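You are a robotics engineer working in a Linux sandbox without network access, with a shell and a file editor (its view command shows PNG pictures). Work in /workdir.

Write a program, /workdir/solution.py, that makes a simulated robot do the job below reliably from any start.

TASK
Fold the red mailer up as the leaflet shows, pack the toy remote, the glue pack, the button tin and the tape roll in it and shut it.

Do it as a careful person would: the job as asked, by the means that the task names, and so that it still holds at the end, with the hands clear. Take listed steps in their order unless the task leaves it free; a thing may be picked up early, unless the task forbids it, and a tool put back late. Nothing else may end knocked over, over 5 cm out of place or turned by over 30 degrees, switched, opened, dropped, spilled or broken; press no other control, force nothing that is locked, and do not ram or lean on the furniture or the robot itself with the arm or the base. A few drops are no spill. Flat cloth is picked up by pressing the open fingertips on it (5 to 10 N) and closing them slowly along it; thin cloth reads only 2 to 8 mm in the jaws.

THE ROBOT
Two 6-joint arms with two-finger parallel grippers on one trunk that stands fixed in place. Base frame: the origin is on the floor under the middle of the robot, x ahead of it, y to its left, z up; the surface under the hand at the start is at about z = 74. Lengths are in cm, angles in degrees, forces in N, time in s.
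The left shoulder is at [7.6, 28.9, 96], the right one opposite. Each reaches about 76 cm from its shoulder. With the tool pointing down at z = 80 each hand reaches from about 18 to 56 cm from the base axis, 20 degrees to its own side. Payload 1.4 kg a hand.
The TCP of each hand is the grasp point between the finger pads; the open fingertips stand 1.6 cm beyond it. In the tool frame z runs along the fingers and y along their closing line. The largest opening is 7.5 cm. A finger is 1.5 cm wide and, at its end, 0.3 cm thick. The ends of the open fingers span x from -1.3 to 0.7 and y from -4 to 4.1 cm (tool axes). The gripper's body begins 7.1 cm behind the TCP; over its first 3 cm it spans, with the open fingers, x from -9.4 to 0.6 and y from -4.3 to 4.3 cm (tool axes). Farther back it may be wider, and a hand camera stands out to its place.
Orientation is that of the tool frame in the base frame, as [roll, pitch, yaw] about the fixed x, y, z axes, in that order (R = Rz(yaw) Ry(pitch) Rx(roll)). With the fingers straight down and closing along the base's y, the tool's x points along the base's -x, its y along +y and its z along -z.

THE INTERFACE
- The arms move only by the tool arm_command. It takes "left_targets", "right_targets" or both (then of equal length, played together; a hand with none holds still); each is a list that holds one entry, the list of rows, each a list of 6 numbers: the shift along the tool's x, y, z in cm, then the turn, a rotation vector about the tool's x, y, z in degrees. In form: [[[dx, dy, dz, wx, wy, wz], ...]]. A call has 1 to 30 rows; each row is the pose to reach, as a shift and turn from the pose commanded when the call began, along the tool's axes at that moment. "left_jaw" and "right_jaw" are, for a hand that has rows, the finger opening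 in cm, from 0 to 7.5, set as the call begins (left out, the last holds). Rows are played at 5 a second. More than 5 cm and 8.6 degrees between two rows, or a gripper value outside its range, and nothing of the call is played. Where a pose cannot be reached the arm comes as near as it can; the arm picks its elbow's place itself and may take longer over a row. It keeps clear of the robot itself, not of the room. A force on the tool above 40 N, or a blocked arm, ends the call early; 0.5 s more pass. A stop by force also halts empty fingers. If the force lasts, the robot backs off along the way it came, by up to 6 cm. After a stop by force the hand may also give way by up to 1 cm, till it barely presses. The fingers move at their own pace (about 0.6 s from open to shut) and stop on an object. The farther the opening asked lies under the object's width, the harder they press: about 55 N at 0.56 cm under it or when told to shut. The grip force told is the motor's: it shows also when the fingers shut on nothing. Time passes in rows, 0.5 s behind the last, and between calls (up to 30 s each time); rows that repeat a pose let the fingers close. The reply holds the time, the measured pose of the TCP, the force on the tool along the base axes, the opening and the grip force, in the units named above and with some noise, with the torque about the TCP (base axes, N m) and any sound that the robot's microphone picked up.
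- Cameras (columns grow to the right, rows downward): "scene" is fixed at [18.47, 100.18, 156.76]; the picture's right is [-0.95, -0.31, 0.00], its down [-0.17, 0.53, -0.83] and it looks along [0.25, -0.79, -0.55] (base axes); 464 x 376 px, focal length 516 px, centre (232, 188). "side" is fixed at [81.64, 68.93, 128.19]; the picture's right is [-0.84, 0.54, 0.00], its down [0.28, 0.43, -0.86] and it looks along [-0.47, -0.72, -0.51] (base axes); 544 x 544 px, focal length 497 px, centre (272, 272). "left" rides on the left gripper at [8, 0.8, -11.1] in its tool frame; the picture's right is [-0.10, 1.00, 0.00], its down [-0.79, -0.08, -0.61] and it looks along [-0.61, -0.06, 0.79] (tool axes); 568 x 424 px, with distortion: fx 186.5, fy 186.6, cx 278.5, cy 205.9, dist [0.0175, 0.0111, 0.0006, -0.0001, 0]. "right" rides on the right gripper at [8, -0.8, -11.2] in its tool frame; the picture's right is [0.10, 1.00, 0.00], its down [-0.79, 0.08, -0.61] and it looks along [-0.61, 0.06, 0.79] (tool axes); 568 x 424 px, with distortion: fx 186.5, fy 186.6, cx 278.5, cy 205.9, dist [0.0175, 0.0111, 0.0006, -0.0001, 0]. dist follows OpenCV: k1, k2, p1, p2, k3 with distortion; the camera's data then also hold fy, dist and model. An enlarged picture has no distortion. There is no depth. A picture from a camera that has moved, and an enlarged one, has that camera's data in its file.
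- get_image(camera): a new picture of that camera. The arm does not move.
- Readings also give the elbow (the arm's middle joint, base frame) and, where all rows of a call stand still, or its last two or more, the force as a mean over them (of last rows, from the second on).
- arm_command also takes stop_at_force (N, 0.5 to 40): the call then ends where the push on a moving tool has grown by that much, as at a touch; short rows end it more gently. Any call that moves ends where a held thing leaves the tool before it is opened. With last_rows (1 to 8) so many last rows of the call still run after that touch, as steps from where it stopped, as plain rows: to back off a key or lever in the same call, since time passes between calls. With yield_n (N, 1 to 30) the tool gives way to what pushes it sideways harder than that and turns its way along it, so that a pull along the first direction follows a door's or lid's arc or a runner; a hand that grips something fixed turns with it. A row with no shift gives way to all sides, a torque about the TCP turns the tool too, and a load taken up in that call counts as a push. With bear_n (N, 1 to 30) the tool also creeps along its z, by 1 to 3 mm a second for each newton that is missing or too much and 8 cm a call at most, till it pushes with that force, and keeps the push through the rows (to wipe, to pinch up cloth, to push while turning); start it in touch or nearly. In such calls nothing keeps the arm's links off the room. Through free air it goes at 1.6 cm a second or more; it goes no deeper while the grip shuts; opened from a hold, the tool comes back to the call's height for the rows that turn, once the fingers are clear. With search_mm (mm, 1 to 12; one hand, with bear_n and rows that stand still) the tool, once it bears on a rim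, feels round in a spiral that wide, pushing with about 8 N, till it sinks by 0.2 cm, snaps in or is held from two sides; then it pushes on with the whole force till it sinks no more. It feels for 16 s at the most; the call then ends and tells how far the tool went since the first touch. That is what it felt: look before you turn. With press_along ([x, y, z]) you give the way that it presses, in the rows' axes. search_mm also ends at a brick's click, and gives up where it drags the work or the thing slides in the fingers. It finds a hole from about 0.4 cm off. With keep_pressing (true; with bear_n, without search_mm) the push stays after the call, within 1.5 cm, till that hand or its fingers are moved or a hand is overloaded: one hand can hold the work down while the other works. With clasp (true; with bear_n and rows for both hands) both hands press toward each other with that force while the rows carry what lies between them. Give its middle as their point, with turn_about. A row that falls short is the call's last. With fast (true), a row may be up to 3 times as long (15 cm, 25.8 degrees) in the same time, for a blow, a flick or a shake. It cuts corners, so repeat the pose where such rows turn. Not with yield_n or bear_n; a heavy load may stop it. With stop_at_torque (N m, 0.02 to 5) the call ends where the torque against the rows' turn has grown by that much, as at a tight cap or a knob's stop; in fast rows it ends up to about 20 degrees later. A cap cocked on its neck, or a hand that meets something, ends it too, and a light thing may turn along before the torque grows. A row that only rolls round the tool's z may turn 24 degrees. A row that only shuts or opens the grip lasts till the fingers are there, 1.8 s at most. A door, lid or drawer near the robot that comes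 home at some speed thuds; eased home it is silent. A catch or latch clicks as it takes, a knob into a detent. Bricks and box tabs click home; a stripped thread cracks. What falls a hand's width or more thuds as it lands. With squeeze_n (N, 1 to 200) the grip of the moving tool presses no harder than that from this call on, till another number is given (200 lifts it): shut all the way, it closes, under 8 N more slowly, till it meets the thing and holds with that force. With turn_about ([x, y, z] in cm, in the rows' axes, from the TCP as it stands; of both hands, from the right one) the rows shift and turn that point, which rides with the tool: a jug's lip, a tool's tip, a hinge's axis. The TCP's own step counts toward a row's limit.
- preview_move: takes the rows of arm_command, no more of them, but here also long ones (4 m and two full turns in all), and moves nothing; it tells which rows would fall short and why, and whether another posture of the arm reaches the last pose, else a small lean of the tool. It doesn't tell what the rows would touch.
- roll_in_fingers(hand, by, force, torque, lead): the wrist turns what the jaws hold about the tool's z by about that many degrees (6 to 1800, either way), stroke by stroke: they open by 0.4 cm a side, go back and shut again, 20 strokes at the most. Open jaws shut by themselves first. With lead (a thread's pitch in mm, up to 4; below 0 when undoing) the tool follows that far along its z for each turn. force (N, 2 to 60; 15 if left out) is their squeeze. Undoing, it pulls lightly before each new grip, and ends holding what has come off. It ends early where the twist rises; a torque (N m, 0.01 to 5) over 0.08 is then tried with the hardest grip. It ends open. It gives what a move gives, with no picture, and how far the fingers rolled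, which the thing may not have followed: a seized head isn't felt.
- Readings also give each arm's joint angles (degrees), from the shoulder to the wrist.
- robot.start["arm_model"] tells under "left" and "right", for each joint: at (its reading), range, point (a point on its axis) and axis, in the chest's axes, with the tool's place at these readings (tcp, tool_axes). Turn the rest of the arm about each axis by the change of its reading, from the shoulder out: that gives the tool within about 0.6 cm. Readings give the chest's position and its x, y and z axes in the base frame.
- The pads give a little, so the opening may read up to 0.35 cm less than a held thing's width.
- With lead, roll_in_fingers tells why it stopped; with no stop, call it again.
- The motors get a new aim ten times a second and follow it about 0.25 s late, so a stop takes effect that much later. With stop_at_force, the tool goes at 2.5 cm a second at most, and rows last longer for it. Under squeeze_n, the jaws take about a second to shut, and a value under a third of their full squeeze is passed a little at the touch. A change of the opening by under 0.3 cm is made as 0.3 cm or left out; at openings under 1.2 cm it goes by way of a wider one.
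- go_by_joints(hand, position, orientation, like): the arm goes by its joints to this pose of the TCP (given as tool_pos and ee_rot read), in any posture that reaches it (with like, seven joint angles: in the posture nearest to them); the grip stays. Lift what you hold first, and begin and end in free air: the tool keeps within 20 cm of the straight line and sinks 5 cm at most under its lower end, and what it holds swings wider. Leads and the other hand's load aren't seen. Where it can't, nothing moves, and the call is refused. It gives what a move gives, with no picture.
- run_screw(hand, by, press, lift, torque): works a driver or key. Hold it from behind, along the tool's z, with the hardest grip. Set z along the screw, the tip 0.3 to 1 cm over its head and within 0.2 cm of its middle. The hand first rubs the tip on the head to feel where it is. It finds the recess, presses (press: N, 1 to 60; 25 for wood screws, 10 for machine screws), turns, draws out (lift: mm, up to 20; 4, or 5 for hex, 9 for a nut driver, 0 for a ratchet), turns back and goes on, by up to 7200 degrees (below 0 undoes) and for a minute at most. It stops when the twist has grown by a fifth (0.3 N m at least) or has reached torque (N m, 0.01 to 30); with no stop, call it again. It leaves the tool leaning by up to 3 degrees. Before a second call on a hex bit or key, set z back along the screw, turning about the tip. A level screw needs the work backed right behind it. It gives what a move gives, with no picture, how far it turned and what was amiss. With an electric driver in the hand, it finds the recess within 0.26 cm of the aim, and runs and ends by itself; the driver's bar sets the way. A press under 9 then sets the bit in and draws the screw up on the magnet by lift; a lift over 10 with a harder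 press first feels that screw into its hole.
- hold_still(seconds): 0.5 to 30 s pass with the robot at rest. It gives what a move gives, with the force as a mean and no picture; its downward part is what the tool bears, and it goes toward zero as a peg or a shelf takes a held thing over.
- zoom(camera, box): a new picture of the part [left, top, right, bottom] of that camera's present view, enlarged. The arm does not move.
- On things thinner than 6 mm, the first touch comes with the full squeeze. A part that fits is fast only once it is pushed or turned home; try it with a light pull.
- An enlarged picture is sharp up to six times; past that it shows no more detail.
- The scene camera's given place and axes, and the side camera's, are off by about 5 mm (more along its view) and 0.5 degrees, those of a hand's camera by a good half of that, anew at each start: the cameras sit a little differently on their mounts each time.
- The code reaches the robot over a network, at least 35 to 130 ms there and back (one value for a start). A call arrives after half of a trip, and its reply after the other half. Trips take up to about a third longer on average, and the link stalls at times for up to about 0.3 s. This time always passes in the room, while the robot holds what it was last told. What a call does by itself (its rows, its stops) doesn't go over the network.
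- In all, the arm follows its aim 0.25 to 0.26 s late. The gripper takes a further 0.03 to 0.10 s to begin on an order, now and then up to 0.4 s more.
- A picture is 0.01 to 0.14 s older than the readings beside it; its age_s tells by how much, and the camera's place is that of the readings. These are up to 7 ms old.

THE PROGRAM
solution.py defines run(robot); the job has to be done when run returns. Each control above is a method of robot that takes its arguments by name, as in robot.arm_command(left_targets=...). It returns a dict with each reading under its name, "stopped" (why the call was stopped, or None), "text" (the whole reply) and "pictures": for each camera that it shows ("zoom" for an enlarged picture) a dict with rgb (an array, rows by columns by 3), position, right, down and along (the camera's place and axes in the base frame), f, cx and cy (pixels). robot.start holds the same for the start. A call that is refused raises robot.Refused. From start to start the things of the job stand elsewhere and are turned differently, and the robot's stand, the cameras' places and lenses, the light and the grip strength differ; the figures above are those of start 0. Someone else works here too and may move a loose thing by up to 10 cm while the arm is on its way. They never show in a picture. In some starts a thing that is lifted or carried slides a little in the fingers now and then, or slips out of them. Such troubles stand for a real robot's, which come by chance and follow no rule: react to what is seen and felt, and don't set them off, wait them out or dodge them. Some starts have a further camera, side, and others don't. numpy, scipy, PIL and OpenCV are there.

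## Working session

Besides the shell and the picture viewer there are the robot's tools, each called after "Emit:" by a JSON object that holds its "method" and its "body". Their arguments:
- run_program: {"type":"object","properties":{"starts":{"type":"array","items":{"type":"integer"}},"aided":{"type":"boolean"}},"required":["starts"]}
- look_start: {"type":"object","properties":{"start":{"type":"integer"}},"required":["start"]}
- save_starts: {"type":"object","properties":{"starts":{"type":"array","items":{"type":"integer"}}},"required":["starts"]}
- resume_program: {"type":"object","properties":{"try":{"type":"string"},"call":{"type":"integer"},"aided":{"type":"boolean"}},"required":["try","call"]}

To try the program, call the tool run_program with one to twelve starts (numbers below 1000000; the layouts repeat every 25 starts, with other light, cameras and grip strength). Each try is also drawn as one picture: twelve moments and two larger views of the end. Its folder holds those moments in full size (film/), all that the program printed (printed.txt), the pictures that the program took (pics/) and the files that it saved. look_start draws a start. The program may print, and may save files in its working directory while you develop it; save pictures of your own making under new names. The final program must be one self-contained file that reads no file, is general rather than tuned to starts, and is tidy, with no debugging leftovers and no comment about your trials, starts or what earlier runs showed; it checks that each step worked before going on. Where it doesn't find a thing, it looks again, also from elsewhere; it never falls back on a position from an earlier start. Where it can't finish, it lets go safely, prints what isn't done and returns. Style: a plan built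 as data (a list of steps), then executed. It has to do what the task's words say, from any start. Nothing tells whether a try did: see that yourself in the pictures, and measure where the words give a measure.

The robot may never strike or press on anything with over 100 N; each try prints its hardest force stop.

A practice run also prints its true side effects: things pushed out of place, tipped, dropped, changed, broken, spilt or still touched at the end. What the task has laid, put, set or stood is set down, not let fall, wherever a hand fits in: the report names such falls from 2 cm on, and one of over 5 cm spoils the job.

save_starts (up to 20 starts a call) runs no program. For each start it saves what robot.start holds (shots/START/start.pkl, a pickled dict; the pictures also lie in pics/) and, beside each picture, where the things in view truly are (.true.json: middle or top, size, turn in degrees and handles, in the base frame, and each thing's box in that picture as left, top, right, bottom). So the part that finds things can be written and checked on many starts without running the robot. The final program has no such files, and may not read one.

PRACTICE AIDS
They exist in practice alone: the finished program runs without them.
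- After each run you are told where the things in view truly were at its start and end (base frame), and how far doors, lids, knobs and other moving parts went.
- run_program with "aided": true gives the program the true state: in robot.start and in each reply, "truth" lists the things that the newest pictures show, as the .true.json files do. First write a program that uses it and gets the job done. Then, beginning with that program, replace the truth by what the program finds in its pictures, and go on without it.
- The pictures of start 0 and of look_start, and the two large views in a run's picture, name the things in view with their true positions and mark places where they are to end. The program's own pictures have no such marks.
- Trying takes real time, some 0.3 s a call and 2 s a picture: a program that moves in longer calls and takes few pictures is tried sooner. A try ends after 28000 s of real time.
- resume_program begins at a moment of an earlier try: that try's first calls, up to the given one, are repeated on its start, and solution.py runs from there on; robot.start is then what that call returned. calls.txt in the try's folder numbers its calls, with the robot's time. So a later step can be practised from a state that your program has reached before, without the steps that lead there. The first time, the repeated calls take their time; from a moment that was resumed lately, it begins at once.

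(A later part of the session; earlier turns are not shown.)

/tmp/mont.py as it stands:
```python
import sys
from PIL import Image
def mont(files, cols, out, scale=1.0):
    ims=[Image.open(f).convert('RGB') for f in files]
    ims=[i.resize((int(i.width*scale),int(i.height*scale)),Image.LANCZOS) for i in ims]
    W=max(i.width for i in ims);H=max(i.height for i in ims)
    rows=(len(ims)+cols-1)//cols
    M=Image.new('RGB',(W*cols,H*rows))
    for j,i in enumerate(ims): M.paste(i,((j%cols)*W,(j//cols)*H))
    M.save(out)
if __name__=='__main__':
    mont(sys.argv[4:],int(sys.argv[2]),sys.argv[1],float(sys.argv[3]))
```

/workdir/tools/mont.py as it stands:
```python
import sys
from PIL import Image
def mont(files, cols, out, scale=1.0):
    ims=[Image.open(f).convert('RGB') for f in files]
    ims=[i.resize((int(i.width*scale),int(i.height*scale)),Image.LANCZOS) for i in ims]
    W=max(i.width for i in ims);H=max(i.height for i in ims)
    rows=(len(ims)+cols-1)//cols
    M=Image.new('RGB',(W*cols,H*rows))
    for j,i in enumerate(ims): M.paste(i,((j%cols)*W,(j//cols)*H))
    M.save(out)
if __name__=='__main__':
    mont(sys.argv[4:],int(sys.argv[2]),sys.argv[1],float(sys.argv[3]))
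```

Emit:
{"method": "run_program", "body": {"starts": [9], "aided": true}}

```text
start 9: the program ran to its end; ended at 72 s after 46 calls; force stops 0; side effects: mailer is still touched; mailer left roll is still touched; picture: runs/013_start9/film.png
truly, at the start (base frame, cm): red mailer middle [42.2, 4.6, 74.1], turned -92.0 degrees; toy remote middle [46.3, 36.3, 75.7], turned -5.0 degrees; red mailer inside top [42.6, 4.6, 74.3], turned -92.0 degrees; glue pack middle [49.2, -38.2, 75.8], turned -130.0 degrees; button tin middle [39.8, -32.4, 75.8], turned -122.0 degrees; tape roll middle [33.4, 37.8, 75.7], turned 83.0 degrees; red mailer right front ear middle [33.6, -8.0, 74.1], turned to -0.0 degrees (shut 90.0, open 0.0); red mailer right wall top middle [41.7, -12.4, 74.1], turned to 0.0 degrees (shut 90.0, open 0.0); red mailer right outer wall middle [41.8, -9.2, 74.1], turned to -0.0 degrees (shut 90.0, open 0.0); red mailer right inner wall middle [41.5, -15.6, 74.1], turned to 0.0 degrees (shut 90.0, open 0.0); red mailer left front ear middle [34.5, 17.7, 74.1], turned to -0.0 degrees (shut 90.0, open 0.0); red mailer front wall middle [34.0, 4.9, 74.1], turned to -0.0 degrees (shut 90.0, open 0.0); red mailer right back ear middle [50.0, -8.6, 74.1], turned to 0.0 degrees (shut 90.0, open 0.0); red mailer left outer wall middle [42.7, 18.3, 74.1], turned to -0.0 degrees (shut 90.0, open 0.0); red mailer left wall top middle [42.8, 21.6, 74.1], turned to 0.0 degrees (shut 90.0, open 0.0); red mailer left inner wall middle [42.9, 24.7, 74.1], turned to 0.0 degrees (shut 90.0, open 0.0)
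truly, at the end (base frame, cm): red mailer middle [37.6, 4.2, 74.1], turned -84.0 degrees; toy remote middle [46.3, 36.3, 75.7], turned -5.0 degrees; red mailer inside top [38.0, 4.3, 74.3], turned -84.0 degrees; glue pack middle [49.2, -38.2, 75.8], turned -130.0 degrees; button tin middle [39.8, -32.4, 75.8], turned -122.0 degrees; tape roll middle [33.4, 37.8, 75.7], turned 83.0 degrees; red mailer left outer wall middle [36.2, 17.9, 74.1], turned to -0.0 degrees (shut 90.0, open 0.0); red mailer left wall top middle [35.9, 21.1, 74.1], turned to 0.0 degrees (shut 90.0, open 0.0); red mailer left back ear middle [44.4, 17.8, 74.2], turned to 0.0 degrees (shut 90.0, open 0.0); red mailer front wall middle [29.3, 3.4, 74.2], turned to -0.0 degrees (shut 90.0, open 0.0); red mailer right front ear middle [30.7, -9.3, 74.8], turned to 15.9 degrees (shut 90.0, open 0.0); red mailer left inner wall middle [35.5, 24.3, 74.2], turned to 0.0 degrees (shut 90.0, open 0.0); red mailer left front ear middle [28.2, 16.2, 74.2], turned to 0.0 degrees (shut 90.0, open 0.0); red mailer right outer wall middle [39.0, -9.5, 74.2], turned to 0.0 degrees (shut 90.0, open 0.0); red mailer back wall middle [45.8, 5.1, 74.1], turned to 0.0 degrees (shut 90.0, open 0.0); red mailer left lid wing middle [52.8, 17.6, 74.2], turned to 0.0 degrees (shut 90.0, open 0.0)
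truly, parts that move: red mailer right front ear turns from 90 (shut) to 0 (open) degrees: -0 at the start, -0 to 35.9 on the way, 15.9 at the end; red mailer right wall top turns from 90 (shut) to 0 (open) degrees: 0 at the start, 0 to 0 on the way, -0 at the end; red mailer right outer wall turns from 90 (shut) to 0 (open) degrees: -0 at the start, -0 to -0 on the way, 0 at the end; red mailer right inner wall turns from 90 (shut) to 0 (open) degrees: 0 at the start, 0 to 0 on the way, -0 at the end; red mailer left front ear turns from 90 (shut) to 0 (open) degrees: -0 at the start, -0 to -0 on the way, 0 at the end; red mailer front wall turns from 90 (shut) to 0 (open) degrees: -0 at the start, -0 to -0 on the way, -0 at the end; red mailer right back ear turns from 90 (shut) to 0 (open) degrees: 0 at the start, 0 to 0 on the way, 0 at the end; red mailer left outer wall turns from 90 (shut) to 0 (open) degrees: -0 at the start, -0 to -0 on the way, -0 at the end
38 -7.5   1.39] F [ 5.74  1.9  -3.5 ] w 4.03 q [ 29.  37. 108.  30.  80.  33.]
  [e20] RFE=7 [([42.2, 4.6, 74.1], -92.0, 0)]
   r tip [14.72 -7.59  1.13] goal [12.23 -7.5   1.9 ] F [ 5.86  1.21 -3.5 ] w 4.03 q [ 29.  36. 108.  31.  80.  33.]
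   r tip [14.53 -7.6   1.84] goal [11.91 -7.5   2.56] F [ 5.37  0.89 -3.2 ] w 4.03 q [ 29.  36. 107.  32.  80.  34.]
  [e45] RFE=22 [([42.2, 4.6, 74.1], -92.0, 0)]
   r tip [14.13 -7.61  2.64] goal [11.5  -7.5   3.07] F [ 4.96  1.27 -1.8 ] w 4.03 q [ 30.  35. 106.  34.  80.  34.]
   r tip [13.94 -7.63  2.95] goal [11.02 -7.5   3.39] F [ 6.46  1.13 -1.2 ] w 4.03 q [ 30.  35. 105.  35.  80.  35.]
  [e75] RFE=36 [([42.2, 4.6, 74.1], -92.0, 0)]
  [free] RFE=16 [([42.2, 4.6, 74.1], -92.0, 0)]
   l tip [-3.33 -4.12  0.29] goal [-4.  -6.5 -1.2] F [0.63 7.63 4.7 ] w 7.49 q [32. 44. 96. 36. 91. 28.]
  [drag] RFE=16 [([37.7, 4.2, 74.1], -84.0, 0)]
  !! right hand out of reach, approached as far as the arm can: row 17 (row 17: the arm would meet the robot's body; short by 0.6 cm and 0.0 degrees)
  !! right hand out of reach, approached as far as the arm can: row 2 (row 2: the arm would meet the robot's body; short by 0.5 cm and 0.0 degrees)
   r tip [  5.84 -13.2    4.44] goal [  5.84 -13.2    4.44] F [-1.53 -1.15  2.4 ] w 0.0 q [ 66.  15. 137.   4. 102. -35.]
  [under] RFE=16 [([37.6, 4.2, 74.1], -84.0, 0)]
   r tip [  5.83 -10.32   0.  ] goal [ 5.  -9.3 -0. ] F [  5.7  -13.67  18.3 ] w 0.0 q [ 62.  27. 135.  -6. 101. -39.]
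  [v] RFE=16 [([37.6, 4.2, 74.1], -84.0, 0)]
   r tip [ 5.39 -8.55  0.84] goal [ 5.  -8.2  1.5] F [ 0.13 -0.72 -1.7 ] w 0.0 q [ 59.  26. 133.  -5.  99. -41.]
  [v] RFE=16 [([37.6, 4.2, 74.1], -84.0, 0)]
   r tip [ 5.22 -7.14  1.72] goal [ 5.  -7.   2.5] F [-0.77 -1.63 -3.7 ] w 0.0 q [ 57.  26. 131.  -3.  99. -43.]
  [v] RFE=16 [([37.6, 4.2, 74.1], -84.0, 0)]
  [free] RFE=16 [([37.6, 4.2, 74.1], -84.0, 0)]
   r tip [ 5.3  -5.55  2.19] goal [ 5.  -5.5  3. ] F [ 1.96 -3.32  1.8 ] w 0.0 q [ 55.  27. 128.  -1.  98. -44.]
  [v] RFE=16 [([37.6, 4.2, 74.1], -84.0, 0)]
  [free] RFE=16 [([37.6, 4.2, 74.1], -84.0, 0)]
   r tip [ 5.33 -3.95  2.14] goal [ 5. -4.  3.] F [ 2.42 -3.77  1.1 ] w 0.0 q [ 53.  28. 125.  -1.  97. -46.]
  [v] RFE=16 [([37.6, 4.2, 74.1], -84.0, 0)]
  [free] RFE=16 [([37.6, 4.2, 74.1], -84.0, 0)]
   r tip [ 5.43 -2.56  2.07] goal [ 5.  -2.5  3. ] F [ 2.35 -4.47  1.5 ] w 0.0 q [ 51.  30. 123.  -0.  96. -48.]
  [v] RFE=16 [([37.6, 4.2, 74.1], -84.0, 0)]
  [free] RFE=16 [([37.6, 4.2, 74.1], -84.0, 0)]
```

```bash
cd /workdir; D=$(ls -d runs/* | tail -1); head -18 $D/printed.txt | cut -c1-110; python3 tools/mont.py /tmp/a.png 6 0.55 $D/s*.png
```

```text
   l tip [-5.12 -3.43 -0.06] goal [-5. -3. -4.] F [-5.68 -3.5  23.2 ] w 7.49 q [28. 49. 87. 46. 89. 25.]
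   r tip [14.91 -7.65 -0.1 ] goal [12.5 -7.5 -0.3] F [ 8.34 -3.81  6.9 ] w 4.03 q [ 29.  38. 109.  29.  80.  3
   r tip [14.85 -7.58  0.21] goal [12.47 -7.5   0.86] F [ 4.61  2.56 -3.6 ] w 4.03 q [ 29.  38. 108.  30.  80.
   r tip [14.78 -7.59  0.62] goal [12.38 -7.5   1.39] F [ 5.74  1.9  -3.5 ] w 4.03 q [ 29.  37. 108.  30.  80.
  [e20] RFE=7 [([42.2, 4.6, 74.1], -92.0, 0)]
   r tip [14.72 -7.59  1.13] goal [12.23 -7.5   1.9 ] F [ 5.86  1.21 -3.5 ] w 4.03 q [ 29.  36. 108.  31.  80.
   r tip [14.53 -7.6   1.84] goal [11.91 -7.5   2.56] F [ 5.37  0.89 -3.2 ] w 4.03 q [ 29.  36. 107.  32.  80.
  [e45] RFE=22 [([42.2, 4.6, 74.1], -92.0, 0)]
   r tip [14.13 -7.61  2.64] goal [11.5  -7.5   3.07] F [ 4.96  1.27 -1.8 ] w 4.03 q [ 30.  35. 106.  34.  80.
   r tip [13.94 -7.63  2.95] goal [11.02 -7.5   3.39] F [ 6.46  1.13 -1.2 ] w 4.03 q [ 30.  35. 105.  35.  80.
  [e75] RFE=36 [([42.2, 4.6, 74.1], -92.0, 0)]
  [free] RFE=16 [([42.2, 4.6, 74.1], -92.0, 0)]
   l tip [-3.33 -4.12  0.29] goal [-4.  -6.5 -1.2] F [0.63 7.63 4.7 ] w 7.49 q [32. 44. 96. 36. 91. 28.]
  [drag] RFE=16 [([37.7, 4.2, 74.1], -84.0, 0)]
  !! right hand out of reach, approached as far as the arm can: row 17 (row 17: the arm would meet the robot's
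  !! right hand out of reach, approached as far as the arm can: row 2 (row 2: the arm would meet the robot's b
   r tip [  5.84 -13.2    4.44] goal [  5.84 -13.2    4.44] F [-1.53 -1.15  2.4 ] w 0.0 q [ 66.  15. 137.   4.
  [under] RFE=16 [([37.6, 4.2, 74.1], -84.0, 0)]
```

View /tmp/a.png

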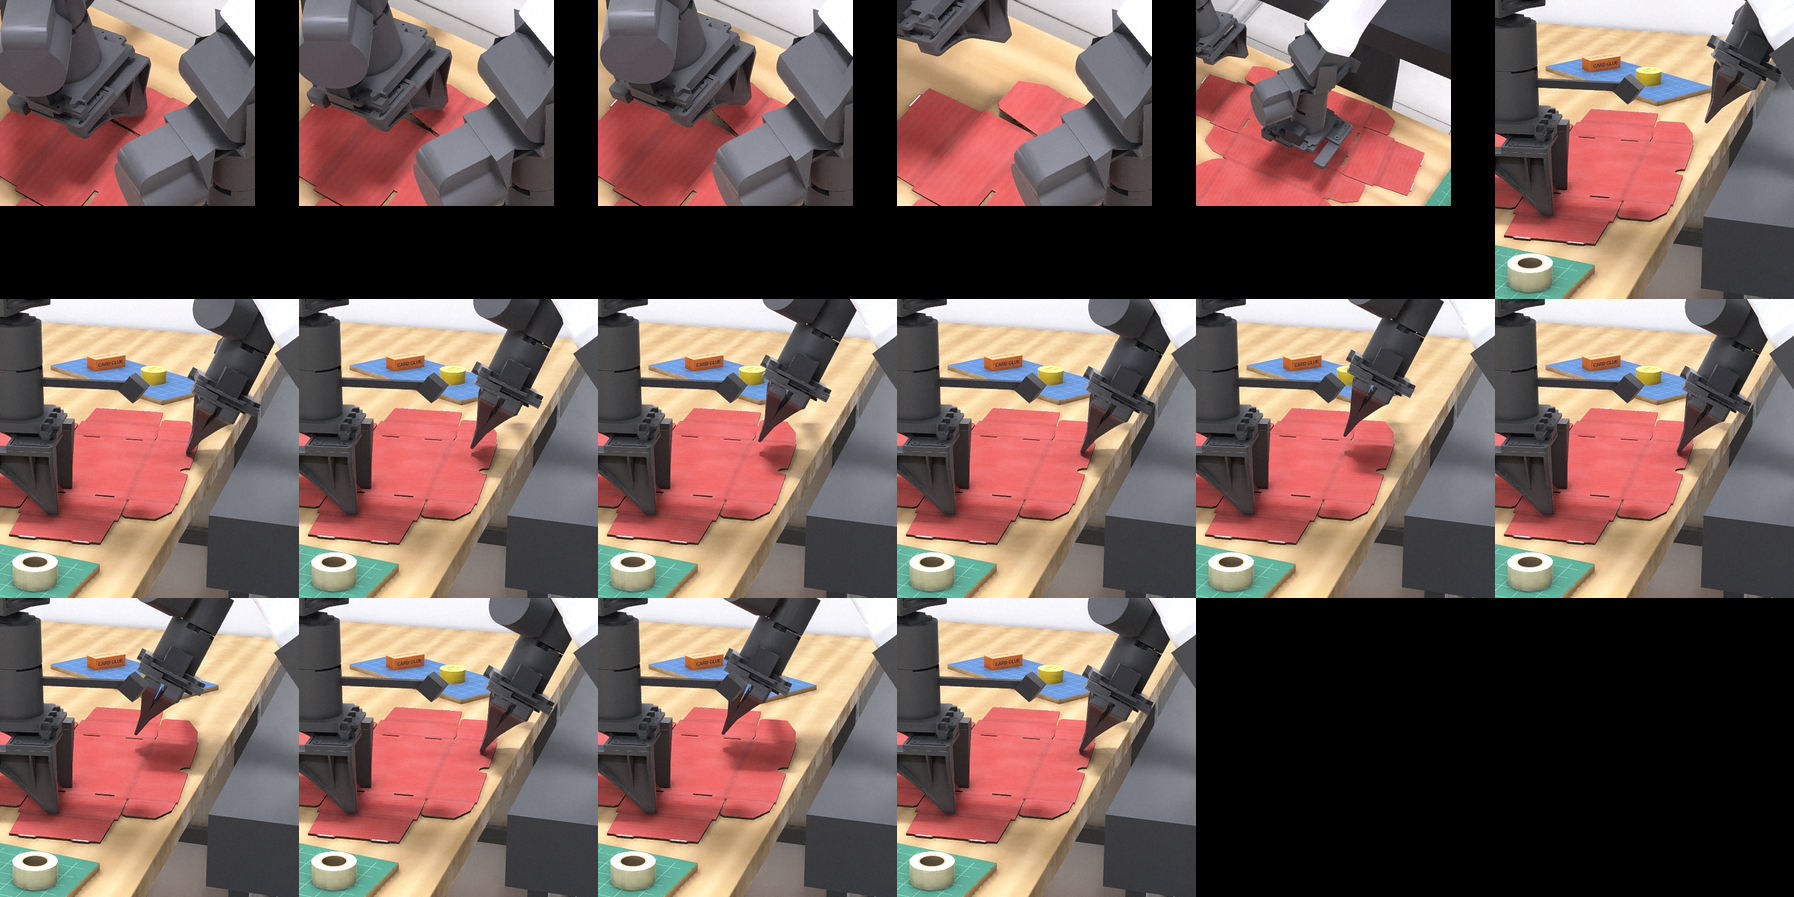

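```bash
cd /workdir; ls; ls dev runs; cat dev/mk.sh; cat dev/lib0.py; cat dev/core.py
```

```text
dev
pics
runs
shots
solution.py
start0
tools
dev:
calfit.py
calmodel.py
core.py
dbg.py
dry.py
e1.py
e2.py
exp.py
kp.py
lib0.py
mk.sh
rect.py
top.py

runs:
003_start1
004_start1
005_start1
006_start9
007_start9
008_start9
009_start9
010_start9
011_start9
012_start9
013_start9
#!/bin/bash
cd /workdir/dev; cat lib0.py core.py dbg.py ${1:-exp.py} > ../solution.py; python3 -c "import ast;ast.parse(open('/workdir/solution.py').read())"
import numpy as np, cv2, pickle, math
from scipy.spatial.transform import Rotation as Rot
from PIL import Image
np.set_printoptions(precision=2, suppress=True, linewidth=200)

def unit(v):
    v = np.asarray(v, float); return v / np.linalg.norm(v)
def rot(axis, deg):
    return Rot.from_rotvec(unit(axis) * math.radians(deg)).as_matrix()
def pose(p, R=np.eye(3)):
    T = np.eye(4); T[:3, :3] = R; T[:3, 3] = p; return T
def inv(T):
    return pose(-T[:3, :3].T @ T[:3, 3], T[:3, :3].T)
def at(T, p):
    return np.asarray(p, float) @ T[:3, :3].T + T[:3, 3]
def rotvec(R):
    return np.degrees(Rot.from_matrix(R).as_rotvec())
def aim(z, x):
    z = unit(z); x = unit(np.asarray(x, float) - z * np.dot(z, x))
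    return np.column_stack([x, np.cross(z, x), z])
def read_pose(r, side):
    return pose(r[side + '_tool_pos'], Rot.from_euler('xyz', r[side + '_ee_rot'], degrees=True).as_matrix())
def blend(A, B, s):
    return pose(A[:3, 3] + s * (B[:3, 3] - A[:3, 3]), A[:3, :3] @ Rot.from_rotvec(s * Rot.from_matrix(A[:3, :3].T @ B[:3, :3]).as_rotvec()).as_matrix())
def gap(A, B):
    return np.linalg.norm(A[:3, 3] - B[:3, 3]), np.linalg.norm(rotvec(A[:3, :3].T @ B[:3, :3]))
DOWN = np.diag([-1., 1., -1.])

class Kin:
    def __init__(self, start, side):
        m = start['arm_model'][side]; k = [0, 1, 3, 4, 5, 6]
        c = np.array(start['chest position'])
        self.q0 = np.array(m['at'])[k]; self.range = np.array(m['range'])[k]
        self.point = np.array(m['point'])[k] + c
        self.axis = np.array([unit(m['axis'][i]) for i in k])
        u, _, v = np.linalg.svd(np.array(m['tool_axes']).T)
        self.tool = pose(np.array(m['tcp']) + c, u @ v)
    def fk(self, q):
        T = np.eye(4); pts = []; axs = []
        for a, p, d in zip(self.axis, self.point, np.radians(q - self.q0)):
            pts.append(at(T, p)); axs.append(T[:3, :3] @ a)
            R = cv2.Rodrigues(a * d)[0]
            T = T @ pose(p - R @ p, R)
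        return T @ self.tool, np.array(pts), np.array(axs)
    def ik(self, T, q, it=40):
        q = np.array(q, float)
        for _ in range(it):
            F, pts, axs = self.fk(q)
            e = np.r_[T[:3, 3] - F[:3, 3], 15 * cv2.Rodrigues(T[:3, :3] @ F[:3, :3].T)[0].ravel()]
            if np.abs(e).max() < 0.02: break
            J = np.vstack([np.cross(axs, F[:3, 3] - pts).T, 15 * axs.T])
            d = np.degrees(np.linalg.solve(J.T @ J + 0.5 * np.eye(6), J.T @ e))
            q = np.clip(q + d * min(1, 25 / (np.abs(d).max() + 1e-9)), self.range[:, 0], self.range[:, 1])
        return q, float(np.linalg.norm(e))
def delta(x): return pose(x[:3], cv2.Rodrigues(np.radians(np.asarray(x[3:6], float)))[0])
def campose(c):
    u, _, v = np.linalg.svd(np.column_stack([c['right'], c['down'], c['along']])); return pose(c['position'], u @ v)
def proj(c, T, P):
    q = at(inv(T), P); x = q[..., 0] / q[..., 2]; y = q[..., 1] / q[..., 2]
    if 'dist' in c:
        k1, k2, p1, p2, k3 = c['dist']; r = x * x + y * y; g = 1 + k1 * r + k2 * r * r + k3 * r ** 3
        x, y = x * g + 2 * p1 * x * y + p2 * (r + 2 * x * x), y * g + p1 * (r + 2 * y * y) + 2 * p2 * x * y
    return np.stack([c['cx'] + c['f'] * x, c['cy'] + c.get('fy', c['f']) * y], -1)
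PLAY = np.array([0.35, 1.25, 0.8, 0.55, 0.7, 0.7])
class Arm(Kin):
    def __init__(s, start, side):
        Kin.__init__(s, start, side); s.side = side; s.x = np.zeros(24)
        s.cmd = read_pose(start, side); s.see(start); s.qd = s.q.copy(); s.goal = s.cmd.copy(); s.fr = np.zeros(6); s.jaw = 7.5
        s.cam = inv(s.cmd) @ campose(start['pictures'][side]) if side in start['pictures'] else None
    def see(s, r):
        s.q = np.array(r[s.side + '_joint angles'])[[0, 1, 3, 4, 5, 6]]; s.read = read_pose(r, s.side)
        s.force = np.array(r[s.side + '_force']); s.width = r[s.side + '_gripper_width']
    def err(s, q, x=None):
        x = s.x if x is None else x
        F, p, a = s.fk(q); m = [(0.5 * (p[1] + p[2]), 1.2, 1), (0.5 * (p[2] + p[3]), 0.9, 2), (p[4], 0.8, 3), (at(F, [-4.4, 0, -9]), 0.7, 5)]
        tq = np.array([sum(w * 9.8 * np.cross(c - p[j], [0, 0, -1]) @ a[j] / 100 for c, w, l in m if l >= j) for j in range(6)])
        return pose([42, 0, 74]) @ delta(x[18:24]) @ pose([-42, 0, -74]) @ s.fk(q + x[:6] + x[6:12] * tq)[0] @ inv(F)
    def now(s): return s.err(s.q) @ s.read
    def solve(s, T, q):
        q, e = s.ik(inv(s.err(q)) @ T, q)
        return s.ik(inv(s.err(q)) @ T, q)
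class Rig:
    def __init__(s, robot):
        s.robot = robot; s.r = robot.start; s.calls = 0; s.fixed = {k: {a: b for a, b in c.items() if a != 'rgb'} for k, c in s.r['pictures'].items() if k in ('scene', 'side')}
        s.arm = {k: Arm(robot.start, k) for k in ('left', 'right')}
    def call(s, name, **kw):
        r = getattr(s.robot, name)(**kw); s.calls += 1
        if 'left_tool_pos' in r:
            s.r = r
            for a in s.arm.values(): a.see(r)
        return r
    def go(s, step=3., turn=7., hold=1, comp=1., **kw):
        paths = {k: kw.pop(k) for k in ('left', 'right') if k in kw}
        paths = {k: [s.arm[k].goal] + (list(v) if isinstance(v, list) else [v]) for k, v in paths.items()}
        L = max(len(v) for v in paths.values())
        for v in paths.values(): v += [v[-1]] * (L - len(v))
        dense = {k: [] for k in paths}
        for i in range(L - 1):
            n = max(1, max(int(np.ceil(max(g[0] / step, g[1] / turn) - 1e-6)) for g in [gap(v[i], v[i + 1]) for v in paths.values()]))
            for k, v in paths.items(): dense[k] += [blend(v[i], v[i + 1], (j + 1) / n) for j in range(n)]
        for k, v in dense.items():
            a = s.arm[k]; out = []; prev = a.cmd; worst = 0
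            for T in v:
                q, e = a.solve(T, a.qd); worst = max(worst, e)
                a.fr = np.clip(a.fr + (q - a.qd) / 0.15, -1, 1); a.qd = q
                out.append(a.fk(np.clip(q + comp * PLAY * a.fr, a.range[:, 0] + 2.5, a.range[:, 1] - 2.5))[0])
            if worst > 0.3: print('  IK', k, 'short by %.1f' % worst, a.qd)
            a.goal = v[-1]; dense[k] = out + [out[-1]] * hold
        return s.play(dense, **kw)
    def play(s, dense, **kw):
        N = len(next(iter(dense.values()))); rows = {k: [] for k in dense}
        for i in range(N):
            prev = {k: (v[i - 1] if i else s.arm[k].cmd) for k, v in dense.items()}
            n = max(1, max(int(np.ceil(max(g[0] / 4.8, g[1] / 8.4))) for g in [gap(prev[k], v[i]) for k, v in dense.items()]))
            for k, v in dense.items(): rows[k] += [blend(prev[k], v[i], (j + 1) / n) for j in range(n)]
        N = len(next(iter(rows.values())))
        for a in range(0, N, 30):
            args = dict(kw)
            for k, v in rows.items():
                args[k + '_targets'] = [[[float(x) for x in (*D[:3, 3], *rotvec(D[:3, :3]))] for D in (inv(s.arm[k].cmd) @ T for T in v[a:a + 30])]]
            r = s.call('arm_command', **args)
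            for k, v in rows.items(): s.arm[k].cmd = v[a:a + 30][-1]
            for line in r['text'].split('\n'):
                key = line.split(':')[0]
                if not (key.startswith(('left_', 'right_', 'chest')) or key == 't' or 'joints allow' in key): print('  !!', line)
            short = [k for k in rows if any(key.startswith(k + ' hand out of reach') for key in r)]
            for k in (rows if r['stopped'] else short):
                b = s.arm[k]; b.cmd = b.read.copy(); b.goal = b.now(); b.qd = b.q.copy()
            if r['stopped']: print('  STOPPED', r['stopped']); break
            if short: break
        return r
```

```bash
cd /workdir; cat dev/dbg.py; cat dev/exp.py; cat dev/dry.py; cat dev/calfit.py; cat dev/calmodel.py
```

```text
SHORT = lambda n: ''.join(w[0] for w in n.split()[2:]).upper()
ANG = {}
def snap(G, name, p, size=34, cam='scene'):
    c = G.fixed[cam]; T = campose(c); u, v = proj(c, T, np.array(p)); h = size * c['f'] / at(inv(T), p)[2] / 2
    W, H = 2 * c['cx'], 2 * c['cy']
    r = G.call('zoom', camera=cam, box=[int(max(0, u - h)), int(max(0, v - h * H / W)), int(min(W, u + h)), int(min(H, v + h * H / W))])
    Image.fromarray(r['pictures']['zoom']['rgb']).save('s%03d_%s.png' % (G.calls, name)); tell(r, name); return r
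def tell(r, name=''):
    t = r.get('truth') or []
    m = [x for x in t if x['name'] == 'red mailer']
    print('  [%s]' % name, ' '.join('%s=%.0f' % (SHORT(x['name']), x['now']) for x in t if 'now' in x and abs(x['now']) >= 0.5), [(x['centre'], x['yaw'], x['tilt']) for x in m])
def where(G, M, *sides, tip=(0, 0, 1.6)):
    for k in sides:
        a = G.arm[k]; T = a.now()
        print('   %s tip' % k[0], at(inv(M) @ T, tip), 'goal', at(inv(M) @ a.goal, tip), 'F', M[:3, :3].T @ a.force, 'w', a.width, 'q', a.q.round(0))
def tipat(M, p, z, x, tip=(0, 0, 1.6)):
    R = aim(z, x); return M @ pose(np.array(p, float) - R @ np.array(tip), R)
def truthM(start):
    th = {t['name']: t for t in start['truth']}; m = th['red mailer']
    return pose([*m['centre'][:2], 74.0], rot([0, 0, 1], m['yaw']))
def sc(a): return math.sin(math.radians(a)), math.cos(math.radians(a))
def begin(robot):
    G = Rig(robot); M = truthM(robot.start)
    for k, a in G.arm.items():
        a.x = pickle.load(open('/workdir/runs/006_start9/x_%s.pkl' % k, 'rb')); a.goal = a.now()
    return G, M
def run(robot):
    G, M = begin(robot)
    L = lambda z, v=0: tipat(M, [-5, -3 + v, z], [0, 0, -1], [0, -1, 0])
    G.go(left=L(8)); G.go(left=[L(1), L(-4)], step=1); where(G, M, 'left')
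    jaw = 4; tip = (0, -jaw / 2, 1.6); s, c = sc(15)
    def R(u, z): return tipat(M, [u, -7.5, z], [-s, 0, -c], [0, -1, 0], tip)
    see = lambda n: snap(G, n, at(M, [12, -6, 3]), size=24, cam='scene')
    G.go(right=[R(17, 8), R(16.5, 1.5)], right_jaw=jaw)
    G.go(right=R(16.5, -0.3), step=0.5); G.go(right=R(12.5, -0.3), step=0.5); where(G, M, 'right', tip=tip)
    for a in (10, 20, 30, 45, 60, 75):
        s_, c_ = sc(a); G.go(right=R(10.5 + 2.0 * c_, 0.3 + 3.2 * s_), step=0.2); where(G, M, 'right', tip=tip)
        if a in (20, 45, 75): see('e%d' % a)
    G.go(right=[R(12, 7), R(18, 9)], step=1); see('free')
    # drag toward the table's edge
    G.go(left=[L(-1), L(3)]); L = lambda z, v=0: tipat(M, [-4, 3 + v, z], [0, 0, -1], [0, -1, 0])
    G.go(left=[L(3), L(-1.2)], step=1); G.go(left=L(-1.2, -9.5), step=1, hold=3); where(G, M, 'left')
    r = snap(G, 'drag', at(M, [0, -12, 0]), size=50)
    M = truthM(r); p = at(inv(M) @ G.arm['left'].now(), [0, 0, 1.6])
    G.go(left=[tipat(M, [p[0], p[1], 3], [0, 0, -1], [0, -1, 0])])
    L = lambda z: tipat(M, [-12.5, 2, z], [0, 0, -1], [0, -1, 0])
    G.go(left=L(3)); G.go(left=L(-4), step=1)
    jaw = 0; tip = (0, 0, 1.6); s, c = sc(25)
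    def F(v, z): return tipat(M, [5, v, z], rot([0, 1, 0], 15) @ [0, s, -c], [1, 0, 0])
    see = lambda n: snap(G, n, at(M, [0, -7, 3]), size=36, cam='side')
    G.go(right=[F(-13, 8), F(-12.5, -2.5)], right_jaw=0); G.go(right=F(-10, -2.5), step=0.5); where(G, M, 'right'); see('under')
    for v, z in ((-9.3, 0), (-8.2, 1.5), (-7, 2.5), (-5.5, 3), (-4, 3), (-2.5, 3)):
        G.go(right=F(v, z), step=0.4); where(G, M, 'right'); see('v')
        if z > 2:
            G.go(right=F(-10, 1), step=1); see('free')
import sys, pickle, numpy as np, json, glob, os
from lib0 import *
class Fake:
    class Refused(Exception): pass
    def __init__(s, n):
        s.start = pickle.load(open(f'/workdir/shots/{n}/start.pkl', 'rb')); th = {}
        for f in glob.glob(f'/workdir/shots/{n}/pics/*.true.json'):
            for t in json.load(open(f))['things']: th[t['name']] = t
        s.start['truth'] = list(th.values()); s.K = {k: Kin(s.start, k) for k in ('left', 'right')}
        s.T = {k: read_pose(s.start, k) for k in s.K}; s.q = {k: s.K[k].q0.copy() for k in s.K}; s.jaw = {k: 7.5 for k in s.K}; s.t = 0
    def reply(s):
        r = dict(stopped=None, text='t: 0', t=s.t, pictures={}, truth=s.start['truth'])
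        for k in s.K:
            F = s.K[k].fk(s.q[k])[0]; r[k + '_tool_pos'] = F[:3, 3]; r[k + '_ee_rot'] = Rot.from_matrix(F[:3, :3]).as_euler('xyz', degrees=True)
            r[k + '_joint angles'] = np.insert(s.q[k], 2, 0); r[k + '_force'] = [0, 0, 0]; r[k + '_moment'] = [0, 0, 0]; r[k + '_gripper_width'] = s.jaw[k]; r[k + '_finger_force'] = 0
        return r
    def arm_command(s, **kw):
        for k in s.K:
            if k + '_targets' in kw:
                T0 = s.T[k]
                for row in kw[k + '_targets'][0]:
                    s.T[k] = T0 @ pose(row[:3], Rot.from_rotvec(row[3:], degrees=True).as_matrix()); s.q[k] = s.K[k].ik(s.T[k], s.q[k])[0]
                s.jaw[k] = kw.get(k + '_jaw', s.jaw[k])
        return s.reply()
    def hold_still(s, **kw): return s.reply()
    def zoom(s, **kw): return dict(pictures={'zoom': {'rgb': np.zeros((8, 8, 3), np.uint8)}}, truth=s.start["truth"])
    def get_image(s, camera): return dict(pictures={camera: s.start['pictures'][camera]}, truth=[])
if __name__ == '__main__':
    os.makedirs('/tmp/dry', exist_ok=True); os.chdir('/tmp/dry')
    g = {}; exec(open('/workdir/solution.py').read(), g); g['run'](Fake(int(sys.argv[1])))
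from rect import *
from scipy.optimize import least_squares
import sys
HALF=[(0,-10.1),(0.55,-10.25),(0.92,-10.6),(1.06,-11.15),(10.48,-11.15),(10.48,-11.0),(12.9,-10.8),(15.35,-9.4),(15.35,-5.95),(15.05,-5.55),None,(15.3,-5.5),(16.6,-5.5),(16.6,-5.13),(22.7,-4.8),(22.7,-3.9),None,(22.7,-1.6),(22.7,1.6),None,(22.7,3.9),(22.7,4.8),(16.6,5.13),(16.6,5.5),(15.3,5.5),None,(15.05,5.55),(15.35,5.95),(15.35,9.4),(12.9,10.8),(10.48,11.0),None,(10.6,11.5),(11.6,12.1),(12.6,13.05),(13.6,14.35),(14.5,15.8),(14.5,19.2),(9.68,20.85),(9.68,21.6),(9.2,21.6),(9.2,24.7),(8.95,25.7),(8.2,26.48),(7.2,26.75),(0,26.75)]
def samples(step=0.5):
    P=[];N=[];I=[]
    for i,(a,b) in enumerate(zip(HALF,HALF[1:])):
        if a is None or b is None: continue
        a=np.array(a);b=np.array(b);L=np.linalg.norm(b-a)
        if L<0.9: continue
        n=max(1,int((L-0.4)/step)); d=(b-a)/L
        for t in (np.arange(n)+.5)/n:
            p=a+d*(0.2+t*(L-0.4))
            for s in (1,-1): P.append([s*p[0],p[1],0.3]);N.append([s*d[1],-d[0],0]);I.append(i)
    return np.array(P),np.array(N),np.array(I)
def redness(rgb):
    f=rgb.astype(np.float32); return f[...,0]-1.5*f[...,1]+0.5*f[...,2]
def redmask(rgb):
    f=cv2.GaussianBlur(rgb,(0,0),1).astype(np.float32); return redness(f)>0.33*f[...,0]+3
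def delta(x): return pose(x[:3],cv2.Rodrigues(np.radians(x[3:6]))[0])
def edges(c,T,P,N,rng,red,rel):
    a=proj(c,T,P); tg=proj(c,T,P+0.05*np.cross([0,0,1],N))-a; tg/=np.linalg.norm(tg,axis=1,keepdims=True)
    n=np.stack([tg[:,1],-tg[:,0]],1); n*=np.sign(np.sum(n*(proj(c,T,P+0.05*N)-a),1))[:,None]
    s=np.arange(-rng-4,rng+4.01,0.5); px=(a[:,None]+s[None,:,None]*n[:,None]-0.5).astype(np.float32)
    v=cv2.remap(red,px[...,0],px[...,1],cv2.INTER_LINEAR,borderValue=np.nan); w=cv2.remap(rel,px[...,0],px[...,1],cv2.INTER_LINEAR,borderValue=np.nan)
    g=v[:,6:-10]-v[:,10:-6]; ins=w[:,2:-14]; out=w[:,14:-2]; ss=s[8:-8]
    sc=np.nan_to_num(g*((ins>0.35)&(out<0.3)))*np.exp(-0.5*(ss/rng)**2)
    k=np.clip(sc.argmax(1),1,len(ss)-2); i=np.arange(len(P)); ok=(sc[i,k]>8)&(at(inv(T),P)[:,2]>2)
    d=np.nan_to_num(0.5*(g[i,k-1]-g[i,k+1])/np.minimum(g[i,k-1]-2*g[i,k]+g[i,k+1],-1e-3)).clip(-1,1)
    return ok,a+(ss[k]+0.5*d)[:,None]*n,n
def fit(c,M,tool):
    P,N,I=samples(); P=at(M,P); N=N@M[:3,:3].T
    f=cv2.GaussianBlur(c['rgb'].astype(np.float32),(0,0),0.7); red=redness(f); rel=red/(f[...,0]+10)
    C=inv(tool)@campose(c); x=np.zeros(6)
    mask=redmask(c['rgb']); edge=cv2.Canny(mask.astype(np.uint8)*255,50,150)>0; D=cv2.distanceTransform((~edge).astype(np.uint8),cv2.DIST_L2,3)
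    best=1e9
    for rx in np.arange(-6,6.1,2):
        for ry in np.arange(-6,6.1,2):
            for rz in (-4,0,4):
                y=np.array([0,0,0,rx,ry,rz]); a=proj(c,tool@delta(y)@C,P[::2]).clip(-5,1000).astype(np.float32)
                e=np.minimum(cv2.remap(D,a[:,None,0],a[:,None,1],cv2.INTER_LINEAR,borderValue=6),8).mean()
                if e<best: best,x=e,y
    for rng in (14,10,7,5,3,3):
        ok,e,n=edges(c,tool@delta(x)@C,P,N,rng,red,rel)
        res=lambda x: np.r_[np.sum((proj(c,tool@delta(x)@C,P[ok])-e[ok])*n[ok],1),x[:3]*rng/6,x[3:]*rng/40]
        x=least_squares(res,x,loss='cauchy',f_scale=rng/6).x
    r=res(x)[:-6]
    return tool@delta(x),tool@delta(x)@C,ok,r,I
if __name__=='__main__':
    d=pickle.load(open(sys.argv[1]+'/cal.pkl','rb'))
    th={t['name']:t for t in d['start']['truth']}
    a=np.array(th['red mailer right inner wall']['centre'])-th['red mailer left inner wall']['centre'] if 'red mailer left inner wall' in th and 'red mailer right inner wall' in th else None
    yaw=np.degrees(np.arctan2(a[1],a[0])) if a is not None else th['red mailer']['yaw']
    M=pose([*th['red mailer']['centre'][:2],74.0],rot([0,0,1],yaw)); out=[]; ims=[]; RES={}
    for L in d['log']:
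        s=L['side']; c=L['r']['pictures'][s]; rd=read_pose(L['ra'],s)
        C0=inv(read_pose(d['start'],s))@campose(d['start']['pictures'][s]); tool=campose(c)@inv(C0)
        T,C,ok,r,I=fit(c,M,tool); q=np.array(L['ra'][s+'_joint angles'])[[0,1,3,4,5,6]]
        print(s[0],q,'cmd',tool[:3,3]-L['cmd'][:3,3],'true',T[:3,3]-tool[:3,3],rotvec(T[:3,:3]@tool[:3,:3].T),(np.abs(r)<1).sum(),'%.2f'%np.median(np.abs(r)))
        out.append(dict(side=s,q=q,tool=tool,T=T,cmd=L['cmd'],n=(np.abs(r)<1).sum(),F=L['ra'][s+'_force']))
        P,N,_=samples(); im=c['rgb'].copy()
        for p,o in zip(proj(c,C,at(M,P)),ok): cv2.circle(im,(int(np.clip(p[0],-9,999)),int(np.clip(p[1],-9,999))),1,(0,255,0) if o else (0,0,255),-1)
        ims.append(im)
        sc=np.linalg.norm(proj(c,C,at(M,P+0.05*N))-proj(c,C,at(M,P)),axis=1)[ok]/0.05
        for i,rr,k in zip(I[ok],r,sc):
            if abs(rr)<2: RES.setdefault(i,[]).append(-rr/k)
    print({int(i):round(float(np.median(v)),2) for i,v in sorted(RES.items())})
    pickle.dump(dict(out=out,start=d['start']),open(sys.argv[1]+'/calfit.pkl','wb'))
    Image.fromarray(np.vstack([np.hstack(ims[i:i+9:3]) for i in (0,22)])).save('/tmp/a.png')
from calfit import *
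d=pickle.load(open(sys.argv[1]+'/calfit.pkl','rb'))
for side in ('right','left'):
    K=Kin(d['start'],side); D=[o for o in d['out'] if o['side']==side and o['n']>=111]
    def lev(q):
        F,p,a=K.fk(q); m=[(0.5*(p[1]+p[2]),1.2,1),(0.5*(p[2]+p[3]),0.9,2),(p[4],0.8,3),(at(F,[-4.4,0,-9]),0.7,5)]
        return np.array([sum(w*9.8*np.cross(c-p[j],[0,0,-1])@a[j]/100 for c,w,l in m if l>=j) for j in range(6)])
    print('fk vs read',np.abs([K.fk(o['q'])[0][:3,3]-o['tool'][:3,3] for o in D]).max(0))
    for name,mask in (('off',[1]*6+[0]*6+[0]*6+[0]*6),('off+mount',[1]*6+[0]*6+[1]*6+[0]*6),('off+flex+mount',[1]*6+[1]*6+[1]*6+[0]*6),('all',[1]*24)):
        mask=np.array(mask)
        def pred(x,o):
            x=x*mask; q=o['q']; T=K.fk(q+x[:6]+x[6:12]*lev(q))[0]@inv(K.fk(q)[0])@o['tool']
            return pose([42,0,74])@delta(x[18:24])@pose([-42,0,-74])@T@delta(x[12:18])
        def res(x,pr=1):
            r=[]
            for o in D:
                T=pred(x,o); r.append(np.r_[T[:3,3]-o['T'][:3,3],0.25*rotvec(T[:3,:3]@o['T'][:3,:3].T)])
            return np.r_[np.ravel(r),x*0.02]
        s=least_squares(res,np.zeros(24),loss='soft_l1',f_scale=0.1); r=res(s.x)[:-24].reshape(-1,6); r[:,3:]*=4
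        print(side,name,'rms',r.std(0),'\n   off',s.x[:6],'flex',s.x[6:12],'mount',s.x[12:18],'base',s.x[18:])
    print('torque',lev(D[0]['q']))
    for o in D[:0]: print(o['q'],K.ik(o['cmd'],o['q'])[0]-o['q'])
    print('joint lag', np.abs([K.ik(o['cmd'],o['q'])[0]-o['q'] for o in D]).mean(0), np.mean([K.ik(o['cmd'],o['q'])[0]-o['q'] for o in D],0))
    pickle.dump(s.x,open(sys.argv[1]+'/x_%s.pkl'%side,'wb'))
```

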